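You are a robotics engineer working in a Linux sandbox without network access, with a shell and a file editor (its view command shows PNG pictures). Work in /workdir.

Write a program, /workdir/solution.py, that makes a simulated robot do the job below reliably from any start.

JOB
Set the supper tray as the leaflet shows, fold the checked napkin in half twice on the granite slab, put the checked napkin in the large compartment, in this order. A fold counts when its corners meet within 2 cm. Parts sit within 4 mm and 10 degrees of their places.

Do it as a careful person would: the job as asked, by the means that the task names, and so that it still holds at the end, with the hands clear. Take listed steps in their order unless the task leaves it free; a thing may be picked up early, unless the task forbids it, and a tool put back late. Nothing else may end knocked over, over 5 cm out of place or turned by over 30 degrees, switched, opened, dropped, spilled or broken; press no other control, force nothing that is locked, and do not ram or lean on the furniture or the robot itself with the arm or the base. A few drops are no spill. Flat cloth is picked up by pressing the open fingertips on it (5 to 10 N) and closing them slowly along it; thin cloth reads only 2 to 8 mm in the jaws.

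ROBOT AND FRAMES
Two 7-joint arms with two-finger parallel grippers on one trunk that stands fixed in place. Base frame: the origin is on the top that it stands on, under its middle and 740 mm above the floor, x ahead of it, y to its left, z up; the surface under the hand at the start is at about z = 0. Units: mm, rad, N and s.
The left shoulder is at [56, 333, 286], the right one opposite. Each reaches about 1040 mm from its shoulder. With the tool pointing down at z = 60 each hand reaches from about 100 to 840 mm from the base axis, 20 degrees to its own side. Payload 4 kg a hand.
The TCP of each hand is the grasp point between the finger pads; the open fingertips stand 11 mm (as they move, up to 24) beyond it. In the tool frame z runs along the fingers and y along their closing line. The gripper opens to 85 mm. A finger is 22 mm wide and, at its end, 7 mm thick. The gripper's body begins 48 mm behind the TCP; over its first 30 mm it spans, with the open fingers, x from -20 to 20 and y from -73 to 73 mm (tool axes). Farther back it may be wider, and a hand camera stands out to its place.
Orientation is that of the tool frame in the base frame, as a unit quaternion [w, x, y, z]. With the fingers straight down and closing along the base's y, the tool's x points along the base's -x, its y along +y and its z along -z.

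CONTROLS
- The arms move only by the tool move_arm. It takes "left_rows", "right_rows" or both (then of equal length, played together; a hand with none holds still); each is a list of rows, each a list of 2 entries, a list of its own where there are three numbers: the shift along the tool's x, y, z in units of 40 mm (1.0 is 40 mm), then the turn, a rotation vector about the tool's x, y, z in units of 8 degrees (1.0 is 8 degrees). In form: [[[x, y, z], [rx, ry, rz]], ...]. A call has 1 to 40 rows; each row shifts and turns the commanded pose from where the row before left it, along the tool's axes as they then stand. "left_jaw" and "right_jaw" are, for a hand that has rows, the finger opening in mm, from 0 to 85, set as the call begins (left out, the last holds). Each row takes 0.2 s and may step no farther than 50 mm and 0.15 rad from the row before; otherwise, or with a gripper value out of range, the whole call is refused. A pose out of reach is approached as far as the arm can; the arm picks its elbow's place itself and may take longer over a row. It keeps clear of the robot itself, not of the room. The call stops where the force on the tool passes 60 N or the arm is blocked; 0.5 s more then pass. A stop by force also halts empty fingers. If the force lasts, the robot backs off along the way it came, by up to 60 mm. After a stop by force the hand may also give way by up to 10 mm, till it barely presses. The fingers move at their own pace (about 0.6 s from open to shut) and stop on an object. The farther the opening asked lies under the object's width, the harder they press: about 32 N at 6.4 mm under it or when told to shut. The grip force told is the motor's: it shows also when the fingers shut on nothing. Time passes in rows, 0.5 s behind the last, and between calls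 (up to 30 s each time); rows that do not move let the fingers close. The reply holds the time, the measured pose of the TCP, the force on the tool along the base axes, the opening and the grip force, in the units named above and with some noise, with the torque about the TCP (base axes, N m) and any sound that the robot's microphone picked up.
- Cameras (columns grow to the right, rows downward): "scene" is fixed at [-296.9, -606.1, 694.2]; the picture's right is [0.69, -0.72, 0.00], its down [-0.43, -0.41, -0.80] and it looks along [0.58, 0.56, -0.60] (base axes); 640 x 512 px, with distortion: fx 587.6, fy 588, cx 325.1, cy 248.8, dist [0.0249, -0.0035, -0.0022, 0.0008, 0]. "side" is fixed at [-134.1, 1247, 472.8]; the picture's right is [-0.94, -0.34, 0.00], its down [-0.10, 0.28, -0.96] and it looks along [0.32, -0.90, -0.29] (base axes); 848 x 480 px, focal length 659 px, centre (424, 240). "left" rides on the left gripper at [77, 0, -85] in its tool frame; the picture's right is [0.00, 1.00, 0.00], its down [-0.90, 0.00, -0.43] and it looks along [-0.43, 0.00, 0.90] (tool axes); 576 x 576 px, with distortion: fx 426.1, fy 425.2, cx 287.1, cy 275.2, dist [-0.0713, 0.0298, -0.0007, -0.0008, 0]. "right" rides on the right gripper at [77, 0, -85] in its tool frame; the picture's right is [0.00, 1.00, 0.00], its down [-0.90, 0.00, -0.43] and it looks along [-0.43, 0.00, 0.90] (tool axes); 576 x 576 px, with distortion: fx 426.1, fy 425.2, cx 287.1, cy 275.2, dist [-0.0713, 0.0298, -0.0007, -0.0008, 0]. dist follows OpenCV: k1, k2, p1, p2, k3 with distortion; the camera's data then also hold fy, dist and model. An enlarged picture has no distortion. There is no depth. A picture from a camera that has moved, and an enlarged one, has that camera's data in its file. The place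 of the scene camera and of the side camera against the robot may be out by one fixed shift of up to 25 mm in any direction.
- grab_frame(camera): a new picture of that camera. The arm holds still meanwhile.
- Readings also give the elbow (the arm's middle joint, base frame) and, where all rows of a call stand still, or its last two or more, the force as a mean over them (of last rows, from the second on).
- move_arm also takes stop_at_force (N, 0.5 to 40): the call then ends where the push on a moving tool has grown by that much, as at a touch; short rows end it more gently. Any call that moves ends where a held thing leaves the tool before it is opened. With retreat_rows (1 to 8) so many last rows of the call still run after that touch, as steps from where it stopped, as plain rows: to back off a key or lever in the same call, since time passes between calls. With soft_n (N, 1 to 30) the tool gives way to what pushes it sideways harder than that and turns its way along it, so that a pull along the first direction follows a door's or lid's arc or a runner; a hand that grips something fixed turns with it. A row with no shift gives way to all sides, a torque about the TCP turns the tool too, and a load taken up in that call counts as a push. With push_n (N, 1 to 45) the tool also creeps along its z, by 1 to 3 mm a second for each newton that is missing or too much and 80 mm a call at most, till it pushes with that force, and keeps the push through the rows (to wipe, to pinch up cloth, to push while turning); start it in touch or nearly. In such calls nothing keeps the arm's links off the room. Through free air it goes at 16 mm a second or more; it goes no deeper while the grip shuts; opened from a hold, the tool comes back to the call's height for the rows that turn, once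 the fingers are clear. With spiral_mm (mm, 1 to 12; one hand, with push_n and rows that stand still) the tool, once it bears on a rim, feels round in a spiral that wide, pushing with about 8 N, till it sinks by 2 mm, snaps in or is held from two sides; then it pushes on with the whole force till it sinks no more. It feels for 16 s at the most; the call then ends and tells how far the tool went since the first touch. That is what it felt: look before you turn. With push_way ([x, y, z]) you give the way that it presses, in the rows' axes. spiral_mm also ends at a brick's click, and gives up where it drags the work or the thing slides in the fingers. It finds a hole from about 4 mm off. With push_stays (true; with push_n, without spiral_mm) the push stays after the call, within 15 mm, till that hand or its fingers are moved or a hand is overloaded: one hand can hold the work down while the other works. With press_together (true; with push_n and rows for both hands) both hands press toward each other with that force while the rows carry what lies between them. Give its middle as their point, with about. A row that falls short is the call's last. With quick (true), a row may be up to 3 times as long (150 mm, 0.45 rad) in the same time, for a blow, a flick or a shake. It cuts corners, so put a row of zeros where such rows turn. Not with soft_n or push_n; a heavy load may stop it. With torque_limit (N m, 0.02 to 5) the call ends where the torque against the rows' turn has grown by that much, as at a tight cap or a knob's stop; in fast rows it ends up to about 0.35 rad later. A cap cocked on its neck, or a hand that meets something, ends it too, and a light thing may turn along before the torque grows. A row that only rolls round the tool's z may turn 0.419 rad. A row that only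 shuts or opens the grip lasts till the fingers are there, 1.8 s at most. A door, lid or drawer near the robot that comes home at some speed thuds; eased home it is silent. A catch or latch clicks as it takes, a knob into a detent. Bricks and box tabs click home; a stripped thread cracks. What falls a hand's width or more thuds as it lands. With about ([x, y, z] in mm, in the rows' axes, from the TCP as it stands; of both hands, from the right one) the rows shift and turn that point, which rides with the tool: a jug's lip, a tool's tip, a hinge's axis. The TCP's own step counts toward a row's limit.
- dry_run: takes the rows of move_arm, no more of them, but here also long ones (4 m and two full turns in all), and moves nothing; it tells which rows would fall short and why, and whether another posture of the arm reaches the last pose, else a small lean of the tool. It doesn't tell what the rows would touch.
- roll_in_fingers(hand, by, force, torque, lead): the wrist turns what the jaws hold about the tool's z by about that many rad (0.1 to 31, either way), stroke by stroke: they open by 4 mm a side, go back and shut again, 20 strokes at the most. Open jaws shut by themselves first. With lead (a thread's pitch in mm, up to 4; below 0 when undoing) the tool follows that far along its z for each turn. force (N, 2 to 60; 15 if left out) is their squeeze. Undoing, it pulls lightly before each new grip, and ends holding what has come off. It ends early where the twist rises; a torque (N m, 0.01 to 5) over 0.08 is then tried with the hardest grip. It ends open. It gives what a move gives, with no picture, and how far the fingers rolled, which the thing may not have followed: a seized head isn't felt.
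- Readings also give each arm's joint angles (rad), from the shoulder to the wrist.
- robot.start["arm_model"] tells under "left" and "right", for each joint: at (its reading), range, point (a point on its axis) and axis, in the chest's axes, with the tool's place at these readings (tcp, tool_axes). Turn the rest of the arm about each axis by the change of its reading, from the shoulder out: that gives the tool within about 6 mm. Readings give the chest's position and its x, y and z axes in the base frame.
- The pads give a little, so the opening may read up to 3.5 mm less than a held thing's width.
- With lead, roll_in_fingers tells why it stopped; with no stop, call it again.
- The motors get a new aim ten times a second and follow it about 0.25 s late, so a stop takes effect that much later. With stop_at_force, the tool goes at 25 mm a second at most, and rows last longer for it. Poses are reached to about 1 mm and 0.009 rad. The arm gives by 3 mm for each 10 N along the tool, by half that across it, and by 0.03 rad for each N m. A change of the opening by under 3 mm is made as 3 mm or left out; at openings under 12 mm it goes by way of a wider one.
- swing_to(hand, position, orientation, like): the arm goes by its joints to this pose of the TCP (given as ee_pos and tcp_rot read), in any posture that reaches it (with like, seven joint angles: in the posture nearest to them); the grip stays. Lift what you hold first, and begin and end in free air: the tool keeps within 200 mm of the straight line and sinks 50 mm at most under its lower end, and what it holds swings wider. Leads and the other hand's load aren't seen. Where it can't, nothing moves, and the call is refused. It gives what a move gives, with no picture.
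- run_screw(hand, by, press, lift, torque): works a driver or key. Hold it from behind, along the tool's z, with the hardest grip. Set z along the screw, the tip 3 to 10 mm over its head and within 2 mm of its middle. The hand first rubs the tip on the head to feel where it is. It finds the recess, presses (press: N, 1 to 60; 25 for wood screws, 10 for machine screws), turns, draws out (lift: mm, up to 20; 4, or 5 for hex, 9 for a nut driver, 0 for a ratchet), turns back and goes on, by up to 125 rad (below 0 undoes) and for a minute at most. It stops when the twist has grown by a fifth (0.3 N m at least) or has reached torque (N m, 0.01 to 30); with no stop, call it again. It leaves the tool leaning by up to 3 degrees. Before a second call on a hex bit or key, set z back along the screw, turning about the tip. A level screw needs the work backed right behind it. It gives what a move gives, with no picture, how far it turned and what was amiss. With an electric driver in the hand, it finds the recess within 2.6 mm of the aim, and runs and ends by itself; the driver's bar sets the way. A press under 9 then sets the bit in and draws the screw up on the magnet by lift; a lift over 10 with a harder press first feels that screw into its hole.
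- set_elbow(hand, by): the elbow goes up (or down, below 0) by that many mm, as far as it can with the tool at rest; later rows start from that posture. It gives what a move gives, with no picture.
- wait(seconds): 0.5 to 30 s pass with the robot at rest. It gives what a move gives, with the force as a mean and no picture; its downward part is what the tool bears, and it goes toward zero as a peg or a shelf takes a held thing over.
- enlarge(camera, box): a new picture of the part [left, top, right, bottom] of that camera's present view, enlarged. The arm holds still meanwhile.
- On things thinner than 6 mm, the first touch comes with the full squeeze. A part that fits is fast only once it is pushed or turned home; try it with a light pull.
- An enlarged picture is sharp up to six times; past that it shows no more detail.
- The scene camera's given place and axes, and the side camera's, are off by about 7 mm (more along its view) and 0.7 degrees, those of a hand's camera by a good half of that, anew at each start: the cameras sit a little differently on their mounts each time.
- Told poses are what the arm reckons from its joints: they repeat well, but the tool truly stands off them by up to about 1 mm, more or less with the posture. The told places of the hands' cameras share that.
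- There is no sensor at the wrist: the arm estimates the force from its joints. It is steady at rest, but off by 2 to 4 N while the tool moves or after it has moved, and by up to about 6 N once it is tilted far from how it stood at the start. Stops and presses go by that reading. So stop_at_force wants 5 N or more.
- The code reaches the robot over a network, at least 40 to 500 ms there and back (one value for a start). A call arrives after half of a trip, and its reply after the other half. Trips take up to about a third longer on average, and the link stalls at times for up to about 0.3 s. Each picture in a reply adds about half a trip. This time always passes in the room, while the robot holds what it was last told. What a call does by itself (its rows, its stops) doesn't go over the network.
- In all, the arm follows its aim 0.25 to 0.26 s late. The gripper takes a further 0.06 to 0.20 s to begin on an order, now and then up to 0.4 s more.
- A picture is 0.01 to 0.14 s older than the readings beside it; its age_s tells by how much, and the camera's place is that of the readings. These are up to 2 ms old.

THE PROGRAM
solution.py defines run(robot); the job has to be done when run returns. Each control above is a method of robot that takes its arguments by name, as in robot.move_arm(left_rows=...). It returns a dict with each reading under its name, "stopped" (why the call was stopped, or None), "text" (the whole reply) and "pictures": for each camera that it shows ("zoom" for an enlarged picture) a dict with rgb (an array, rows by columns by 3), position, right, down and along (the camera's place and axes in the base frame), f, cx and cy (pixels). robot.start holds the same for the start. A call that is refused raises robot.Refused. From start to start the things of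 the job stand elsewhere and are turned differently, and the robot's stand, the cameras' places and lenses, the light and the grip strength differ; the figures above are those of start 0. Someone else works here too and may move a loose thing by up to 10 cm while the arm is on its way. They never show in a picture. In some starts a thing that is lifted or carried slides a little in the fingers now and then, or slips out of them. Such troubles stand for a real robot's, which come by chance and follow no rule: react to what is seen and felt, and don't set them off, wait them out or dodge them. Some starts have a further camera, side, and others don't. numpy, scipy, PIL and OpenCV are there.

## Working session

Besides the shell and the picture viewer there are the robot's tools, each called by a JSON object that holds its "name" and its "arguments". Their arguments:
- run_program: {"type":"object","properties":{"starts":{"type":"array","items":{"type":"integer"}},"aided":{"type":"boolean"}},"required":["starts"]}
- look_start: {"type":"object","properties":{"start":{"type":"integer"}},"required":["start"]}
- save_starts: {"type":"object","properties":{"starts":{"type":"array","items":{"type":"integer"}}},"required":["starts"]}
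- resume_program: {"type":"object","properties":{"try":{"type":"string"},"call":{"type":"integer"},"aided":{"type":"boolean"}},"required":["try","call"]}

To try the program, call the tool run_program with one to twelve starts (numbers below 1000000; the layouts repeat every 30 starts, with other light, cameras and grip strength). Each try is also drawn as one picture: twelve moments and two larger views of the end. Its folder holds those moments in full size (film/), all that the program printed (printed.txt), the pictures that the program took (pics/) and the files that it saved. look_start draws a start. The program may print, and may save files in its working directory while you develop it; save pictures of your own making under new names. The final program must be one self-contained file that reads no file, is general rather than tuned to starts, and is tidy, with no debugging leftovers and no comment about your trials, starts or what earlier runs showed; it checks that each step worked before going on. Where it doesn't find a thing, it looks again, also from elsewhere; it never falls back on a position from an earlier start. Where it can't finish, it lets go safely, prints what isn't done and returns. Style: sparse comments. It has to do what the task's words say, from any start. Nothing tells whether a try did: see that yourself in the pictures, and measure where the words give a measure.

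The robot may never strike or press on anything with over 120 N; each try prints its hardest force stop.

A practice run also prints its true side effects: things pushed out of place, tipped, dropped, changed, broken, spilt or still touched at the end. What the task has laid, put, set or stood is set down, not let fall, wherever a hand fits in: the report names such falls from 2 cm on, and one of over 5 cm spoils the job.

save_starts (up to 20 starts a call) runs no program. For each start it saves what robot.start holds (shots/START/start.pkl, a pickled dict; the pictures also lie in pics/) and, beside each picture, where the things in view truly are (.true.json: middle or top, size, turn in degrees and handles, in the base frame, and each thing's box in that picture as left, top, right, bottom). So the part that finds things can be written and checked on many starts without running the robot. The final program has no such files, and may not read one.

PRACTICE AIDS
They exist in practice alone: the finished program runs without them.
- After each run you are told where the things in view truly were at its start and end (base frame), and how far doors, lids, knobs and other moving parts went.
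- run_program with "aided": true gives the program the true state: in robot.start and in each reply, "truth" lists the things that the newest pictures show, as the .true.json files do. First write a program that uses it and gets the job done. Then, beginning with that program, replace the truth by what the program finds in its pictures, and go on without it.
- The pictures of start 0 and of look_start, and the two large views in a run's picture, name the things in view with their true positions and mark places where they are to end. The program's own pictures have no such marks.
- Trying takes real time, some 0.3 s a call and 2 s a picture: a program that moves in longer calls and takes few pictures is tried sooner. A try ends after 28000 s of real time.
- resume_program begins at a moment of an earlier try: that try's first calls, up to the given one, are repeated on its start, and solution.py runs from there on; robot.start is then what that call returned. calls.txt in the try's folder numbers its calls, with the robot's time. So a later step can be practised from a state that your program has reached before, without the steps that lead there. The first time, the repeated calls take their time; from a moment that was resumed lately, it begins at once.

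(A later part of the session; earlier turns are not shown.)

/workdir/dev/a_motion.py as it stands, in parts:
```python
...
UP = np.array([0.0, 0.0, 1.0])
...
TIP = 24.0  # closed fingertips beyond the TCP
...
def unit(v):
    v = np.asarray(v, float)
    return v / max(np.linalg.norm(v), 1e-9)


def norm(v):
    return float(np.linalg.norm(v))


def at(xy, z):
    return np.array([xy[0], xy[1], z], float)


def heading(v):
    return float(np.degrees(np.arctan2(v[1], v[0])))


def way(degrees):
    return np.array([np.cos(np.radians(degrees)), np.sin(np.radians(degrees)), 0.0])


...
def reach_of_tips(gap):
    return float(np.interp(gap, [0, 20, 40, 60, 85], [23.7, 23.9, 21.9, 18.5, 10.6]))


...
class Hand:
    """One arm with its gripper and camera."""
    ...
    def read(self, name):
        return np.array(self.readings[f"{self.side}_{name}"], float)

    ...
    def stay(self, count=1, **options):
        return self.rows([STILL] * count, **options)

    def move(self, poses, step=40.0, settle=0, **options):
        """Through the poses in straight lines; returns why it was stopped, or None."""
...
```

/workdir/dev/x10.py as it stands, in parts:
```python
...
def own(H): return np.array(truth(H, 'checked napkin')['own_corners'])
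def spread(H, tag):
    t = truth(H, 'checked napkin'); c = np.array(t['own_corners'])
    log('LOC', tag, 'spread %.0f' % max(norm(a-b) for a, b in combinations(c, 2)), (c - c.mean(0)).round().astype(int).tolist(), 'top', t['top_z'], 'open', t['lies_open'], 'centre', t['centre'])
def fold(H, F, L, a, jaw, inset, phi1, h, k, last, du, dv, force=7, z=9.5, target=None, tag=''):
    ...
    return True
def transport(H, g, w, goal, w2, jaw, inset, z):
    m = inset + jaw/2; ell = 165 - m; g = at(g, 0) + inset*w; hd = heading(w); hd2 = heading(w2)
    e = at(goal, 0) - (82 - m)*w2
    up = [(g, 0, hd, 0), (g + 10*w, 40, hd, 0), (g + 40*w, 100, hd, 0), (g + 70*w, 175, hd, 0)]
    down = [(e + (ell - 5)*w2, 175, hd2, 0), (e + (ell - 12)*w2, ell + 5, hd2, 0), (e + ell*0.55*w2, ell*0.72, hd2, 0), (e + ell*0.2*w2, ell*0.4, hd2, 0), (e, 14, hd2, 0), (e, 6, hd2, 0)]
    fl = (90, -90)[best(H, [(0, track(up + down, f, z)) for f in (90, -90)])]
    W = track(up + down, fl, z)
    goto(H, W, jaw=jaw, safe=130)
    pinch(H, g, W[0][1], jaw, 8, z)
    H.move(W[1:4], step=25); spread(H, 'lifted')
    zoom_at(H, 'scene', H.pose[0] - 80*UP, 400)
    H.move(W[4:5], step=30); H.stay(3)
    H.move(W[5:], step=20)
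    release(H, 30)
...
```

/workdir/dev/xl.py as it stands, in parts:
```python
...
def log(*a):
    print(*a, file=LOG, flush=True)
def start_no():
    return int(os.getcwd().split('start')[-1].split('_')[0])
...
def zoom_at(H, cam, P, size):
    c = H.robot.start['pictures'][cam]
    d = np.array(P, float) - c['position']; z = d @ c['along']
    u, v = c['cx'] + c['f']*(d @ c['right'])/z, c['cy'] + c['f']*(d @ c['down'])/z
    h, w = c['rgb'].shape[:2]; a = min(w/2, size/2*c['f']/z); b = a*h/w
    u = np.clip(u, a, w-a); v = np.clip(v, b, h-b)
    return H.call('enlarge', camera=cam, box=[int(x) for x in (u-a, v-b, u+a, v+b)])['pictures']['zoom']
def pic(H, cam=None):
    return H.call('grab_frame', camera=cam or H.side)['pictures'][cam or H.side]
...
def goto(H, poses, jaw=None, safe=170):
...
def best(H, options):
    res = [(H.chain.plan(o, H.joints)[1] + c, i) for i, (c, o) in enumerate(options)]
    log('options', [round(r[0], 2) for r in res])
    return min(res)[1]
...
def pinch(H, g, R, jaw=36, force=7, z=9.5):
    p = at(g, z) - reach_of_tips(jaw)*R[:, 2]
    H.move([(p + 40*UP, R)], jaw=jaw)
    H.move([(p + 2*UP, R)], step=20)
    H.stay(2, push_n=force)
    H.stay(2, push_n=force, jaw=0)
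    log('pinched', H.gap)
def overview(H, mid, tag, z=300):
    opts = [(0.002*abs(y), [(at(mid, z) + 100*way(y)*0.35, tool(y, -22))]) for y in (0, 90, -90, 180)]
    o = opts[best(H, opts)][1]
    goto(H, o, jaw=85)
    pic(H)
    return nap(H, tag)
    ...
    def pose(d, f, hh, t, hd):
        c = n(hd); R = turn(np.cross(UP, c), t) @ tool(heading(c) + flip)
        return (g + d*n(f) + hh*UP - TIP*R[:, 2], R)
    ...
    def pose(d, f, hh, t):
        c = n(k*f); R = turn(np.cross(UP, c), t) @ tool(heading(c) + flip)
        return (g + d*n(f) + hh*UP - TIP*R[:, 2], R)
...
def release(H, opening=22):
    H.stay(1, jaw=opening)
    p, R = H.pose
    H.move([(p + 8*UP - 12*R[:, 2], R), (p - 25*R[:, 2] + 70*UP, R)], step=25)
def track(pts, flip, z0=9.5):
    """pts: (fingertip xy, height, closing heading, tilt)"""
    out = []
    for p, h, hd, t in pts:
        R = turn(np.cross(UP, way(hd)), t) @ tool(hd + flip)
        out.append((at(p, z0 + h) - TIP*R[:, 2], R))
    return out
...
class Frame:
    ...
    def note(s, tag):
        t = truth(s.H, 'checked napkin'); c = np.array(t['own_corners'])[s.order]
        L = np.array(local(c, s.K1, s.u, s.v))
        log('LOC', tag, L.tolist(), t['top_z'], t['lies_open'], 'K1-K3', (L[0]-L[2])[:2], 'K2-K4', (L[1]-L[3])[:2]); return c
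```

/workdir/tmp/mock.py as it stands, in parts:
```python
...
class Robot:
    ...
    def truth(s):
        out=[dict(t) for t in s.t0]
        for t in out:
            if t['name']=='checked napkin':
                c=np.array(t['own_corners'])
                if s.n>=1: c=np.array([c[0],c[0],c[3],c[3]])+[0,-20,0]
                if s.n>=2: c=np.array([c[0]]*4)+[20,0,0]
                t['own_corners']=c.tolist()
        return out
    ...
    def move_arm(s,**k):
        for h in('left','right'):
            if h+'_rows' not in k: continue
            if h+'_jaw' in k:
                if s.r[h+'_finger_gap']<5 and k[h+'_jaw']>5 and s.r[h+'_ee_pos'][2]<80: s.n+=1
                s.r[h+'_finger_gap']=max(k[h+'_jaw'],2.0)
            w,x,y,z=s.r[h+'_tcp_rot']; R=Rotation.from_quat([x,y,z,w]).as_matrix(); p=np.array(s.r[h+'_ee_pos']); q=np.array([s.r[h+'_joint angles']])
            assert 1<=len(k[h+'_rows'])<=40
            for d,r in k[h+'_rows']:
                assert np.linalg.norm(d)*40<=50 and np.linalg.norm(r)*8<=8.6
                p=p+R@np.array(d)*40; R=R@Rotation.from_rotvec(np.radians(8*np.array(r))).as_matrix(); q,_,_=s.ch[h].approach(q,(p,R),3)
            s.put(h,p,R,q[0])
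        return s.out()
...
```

View /workdir/tmp/m1.png

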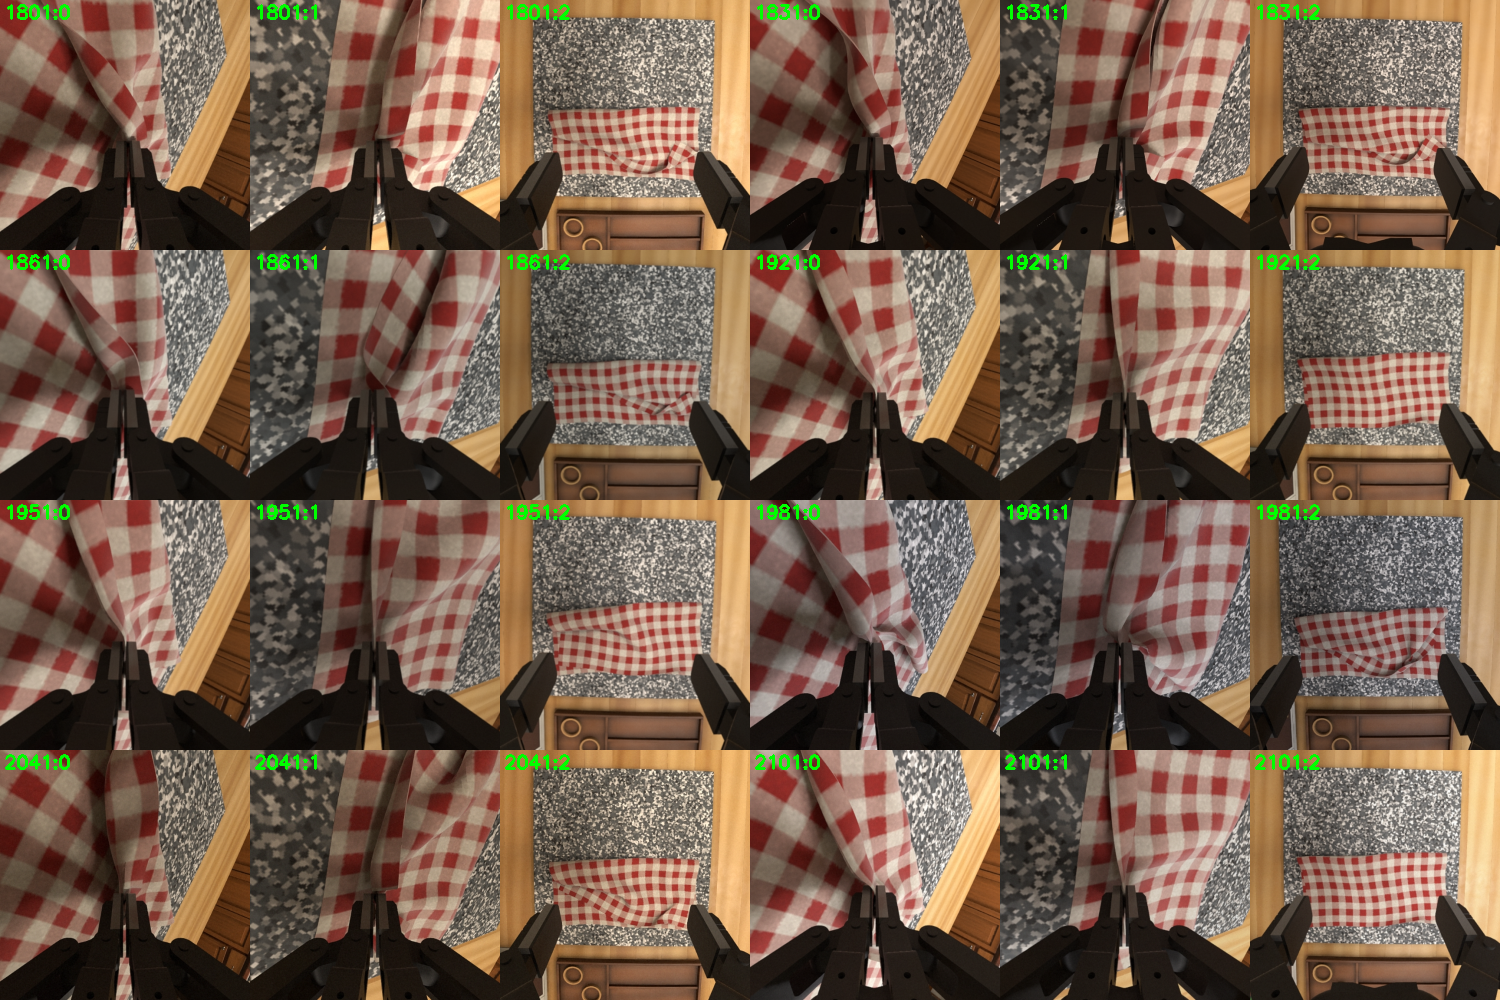

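```bash
cd /workdir; python - <<'EOF'
s=open('dev/x10.py').read()
open('dev/xm.py','w').write(s[:s.index('def transport')])
EOF
cat > dev/x11.py <<'EOF'
def lay(e, d, ell, tilt, drag=30, h_end=10):
    hd = heading(d); s = e - (ell + drag)*d
    return [(s, ell + 25, hd, 0), (s + 15*d, ell + 3, hd, tilt*0.3), (s + (25 + ell*0.35)*d, ell*0.68, hd, tilt*0.7), (e - ell*0.3*d, ell*0.33, hd, tilt), (e, h_end, hd, tilt)]
def crease_lift(H, M, d, jaw, force, tilt=40):
    ell = 161 - jaw/2; hd = heading(d); e = M + 55*d
    pts = [(M, 0, hd, 0), (M, 60, hd, 0), (M, ell + 30, hd, 0)] + lay(e, d, ell, tilt)
    fl = (90, -90)[best(H, [(0, track(pts, f, 10.5)) for f in (90, -90)])]
    W = track(pts, fl, 10.5)
    goto(H, W, jaw=jaw, safe=130)
    for k in range(3):
        pinch(H, M, W[0][1], jaw, force, 10.5)
        if H.gap > 2.6: break
        H.stay(1, jaw=jaw); H.move([(H.pose[0] + 30*UP, W[0][1])]); pic(H)
    else: return None
    H.move(W[1:3], step=25); spread(H, 'hang'); zoom_at(H, 'scene', H.pose[0] - 80*UP, 380)
    H.move(W[3:4], step=25); H.stay(2)
    H.move(W[4:], step=25); spread(H, 'laid')
    release(H, 30)
    return e + jaw/2*d
def scoop(H, c, d, goal, d2, jaw, deep, tilt):
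    """c: the crease's outer face; d points out of the napkin"""
    hd = heading(d); t = np.radians(tilt); low = 7*np.sin(t) + 0.5
    tip = c - deep*d                       # lower finger's inner edge
    g = tip - jaw/2*np.cos(t)*d; hg = low + jaw/2*np.sin(t)
    ext = TIP - reach_of_tips(jaw); g = g - ext*np.sin(t)*d; hg -= ext*np.cos(t)
    ell = 150; e = at(goal, 0) + 62*d2
    pts = [(g + 35*d, hg + 40, hd, tilt), (g + 35*d, hg, hd, tilt), (g, hg, hd, tilt), (g - 10*d, hg + 35, hd, tilt*0.7), (g - 50*d, 110, hd, tilt*0.3), (g - 90*d, ell + 35, hd, 0)] + lay(e, d2, ell, 25, 0, 12)
    fl = (90, -90)[best(H, [(0, track(pts, f, 8)) for f in (90, -90)])]
    W = track(pts, fl, 8)
    goto(H, W, jaw=jaw, safe=130)
    H.move(W[:2], step=20); H.move(W[2:3], step=8); pic(H)
    H.stay(2, jaw=0); log('pinched', H.gap); spread(H, 'gripped')
    H.move(W[3:6], step=25); spread(H, 'hang'); zoom_at(H, 'scene', H.pose[0] - 80*UP, 380)
    H.move(W[6:7], step=25); H.stay(3)
    H.move(W[7:], step=20)
    release(H, 30)
def run(robot):
    H = Hand(robot, dict(robot.start), 'right'); s = start_no(); i = (s//30) % 12
    NL, NR, FR, FL = C = np.array([[209, -634, 9], [202, -958, 9], [525, -972, 9], [532, -648, 9.]]); mid = C.mean(0)
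    last = (-15, -30, -45)[i % 3]; a = (75, 85)[(i // 3) % 2]; inset = (18, 16)[i // 6]
    jaw2, force = [(44, 7), (60, 7), (44, 10), (76, 8)][i % 4]
    jaw3, deep, tilt3 = [(40, 8, 45), (50, 14, 45), (40, 14, 35)][(i // 2) % 3]
    log('variant', last, a, inset, '|', jaw2, force, '|', jaw3, deep, tilt3)
    F = Frame(H, NR, FR, np.cross(UP, unit(FR-NR)), [1, 2, 0, 3])
    if not fold(H, F, 323, a, 36, inset, 24, 20, 2, last, 2, 4, target=lambda: own(H)[0]): return
    overview(H, mid, 'one'); K1, K2, K3, K4 = F.note('one')
    if max(norm(K1-K3), norm(K2-K4)) > 45: return
    d = unit(at(K3 + K1 - K4 - K2, 0)); v = -np.cross(UP, d)
    M = at((K1 + K2 + K3 + K4)/4, 0) - 78*v
    if crease_lift(H, M, d, jaw2, force) is None: return
    overview(H, mid + [0, 80, 0], 'two'); F.note('two'); spread(H, 'two')
    c = at(own(H).mean(0), 0) - 78*v + 158*d; comp = np.array([311, -404, 6.])
    scoop(H, c, d, comp, way(-1), jaw3, deep, tilt3)
    overview(H, comp + [60, 0, 0], 'end'); spread(H, 'end')
EOF
cat dev/a_motion.py dev/xl.py dev/xm.py dev/x11.py > solution.py
sed -i 's/np.array(\[c\[0\]\]\*4)+\[20,0,0\]/np.array([c[3]]*4)+[-80,0,0]/' tmp/mock.py
for i in 0 1 2 3 ; do python tmp/mock.py $((2161+30*i)) 2>&1 | tail -3; grep -E "^variant|^options" tmp/mk_start$((2161+30*i))/log.txt | tr '\n' ';'; echo; done; python -c "print([2161+30*i for i in range(12)])"
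```

```text
variant -15 75 18 | 44 7 | 40 8 45;options [0.37, 1.07];options [inf, 0.18, inf, 0.36];options [0.24, 0.0];
variant -30 75 18 | 60 7 | 40 8 45;options [0.84, 1.1];options [inf, 0.18, inf, 0.36];options [0.24, 0.0];
variant -45 75 18 | 44 10 | 50 14 45;options [1.12, 1.11];options [inf, 0.18, inf, 0.36];options [0.24, 0.0];
variant -15 85 18 | 76 8 | 50 14 45;options [0.35, 1.08];options [inf, 0.18, inf, 0.36];options [0.25, 0.0];
[2161, 2191, 2221, 2251, 2281, 2311, 2341, 2371, 2401, 2431, 2461, 2491]
```

```bash
cd /workdir; sed -i 's/(-15, -30, -45)/(-15, -25, -33)/' dev/x11.py; sed -i "s/max(k\[h+'_jaw'\],2.0)/max(k[h+'_jaw'],4.0)/" tmp/mock.py; cat dev/a_motion.py dev/xl.py dev/xm.py dev/x11.py > solution.py
for i in 0 2 5 ; do python tmp/mock.py $((2161+30*i)) 2>&1 | tail -3; grep -E "^variant|^options" tmp/mk_start$((2161+30*i))/log.txt | tr '\n' ';'; echo; done
```

```text
variant -15 75 18 | 44 7 | 40 8 45;options [0.37, 1.07];options [inf, 0.18, inf, 0.36];options [0.24, 0.0];options [0.38, 0.18, 1.12, 0.36];options [1.04, 1.25];options [0.4, 0.18, 0.18, 0.36];
variant -33 75 18 | 44 10 | 50 14 45;options [0.98, 1.17];options [inf, 0.18, inf, 0.36];options [0.24, 0.0];options [0.38, 0.18, 1.12, 0.36];options [1.01, 1.26];options [0.4, 0.18, 0.18, 0.36];
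variant -33 85 18 | 60 7 | 40 14 35;options [0.92, 1.17];options [inf, 0.18, inf, 0.36];options [0.24, 0.0];options [0.38, 0.18, 1.12, 0.36];options [0.76, 1.03];options [0.4, 0.18, 0.18, 0.36];
```

```bash
cd /workdir; sed -i 's/d = unit(at(K3 + K1 - K4 - K2, 0)); v = -np.cross(UP, d)/d = -unit(at(K3 + K1 - K4 - K2, 0)); v = np.cross(UP, d)/; s/e = M + 55\*d/e = M + 25*d/' dev/x11.py; sed -i 's/np.array(\[c\[3\]\]\*4)+\[-80,0,0\]/np.array([c[0]]*4)+[40,-20,0]/' tmp/mock.py; cat dev/a_motion.py dev/xl.py dev/xm.py dev/x11.py > solution.py
for i in 0 2 5 ; do python tmp/mock.py $((2161+30*i)) 2>&1 | tail -3; grep -E "^variant|^options" tmp/mk_start$((2161+30*i))/log.txt | tr '\n' ';'; echo; done
```

```text
    orientation=[w, x, y, z], like=q.tolist())
                                   ^^^^^^^^
AttributeError: 'NoneType' object has no attribute 'tolist'
variant -15 75 18 | 44 7 | 40 8 45;options [0.37, 1.07];options [inf, 0.18, inf, 0.36];options [0.43, 0.47];options [0.38, 0.18, 1.12, 0.36];options [inf, inf];
    orientation=[w, x, y, z], like=q.tolist())
                                   ^^^^^^^^
AttributeError: 'NoneType' object has no attribute 'tolist'
variant -33 75 18 | 44 10 | 50 14 45;options [0.98, 1.17];options [inf, 0.18, inf, 0.36];options [0.43, 0.47];options [0.38, 0.18, 1.12, 0.36];options [inf, inf];
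variant -33 85 18 | 60 7 | 40 14 35;options [0.92, 1.17];options [inf, 0.18, inf, 0.36];options [0.43, 0.45];options [0.38, 0.18, 1.12, 0.36];options [0.41, 0.53];options [0.4, 0.18, 0.18, 0.36];
```

```bash
cd /workdir; sed -i 's/e = M + 25\*d/e = M + 0*d/; s/(40, 8, 45), (50, 14, 45), (40, 14, 35)/(40, 8, 42), (50, 14, 42), (40, 14, 30)/' dev/x11.py; sed -i 's/+\[40,-20,0\]/+[15,-20,0]/' tmp/mock.py; cat dev/a_motion.py dev/xl.py dev/xm.py dev/x11.py > solution.py
for i in 0 2 5 ; do python tmp/mock.py $((2161+30*i)) 2>&1 | tail -3; grep -E "^variant|^options" tmp/mk_start$((2161+30*i))/log.txt | tr '\n' ';'; echo; done
```

```text
variant -15 75 18 | 44 7 | 40 8 42;options [0.37, 1.07];options [inf, 0.18, inf, 0.36];options [0.34, 0.39];options [0.38, 0.18, 1.12, 0.36];options [0.54, 0.66];options [0.4, 0.18, 0.18, 0.36];
variant -33 75 18 | 44 10 | 50 14 42;options [0.98, 1.17];options [inf, 0.18, inf, 0.36];options [0.34, 0.39];options [0.38, 0.18, 1.12, 0.36];options [0.48, 0.71];options [0.4, 0.18, 0.18, 0.36];
variant -33 85 18 | 60 7 | 40 14 30;options [0.92, 1.17];options [inf, 0.18, inf, 0.36];options [0.34, 0.39];options [0.38, 0.18, 1.12, 0.36];options [0.21, 0.55];options [0.4, 0.18, 0.18, 0.36];
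```

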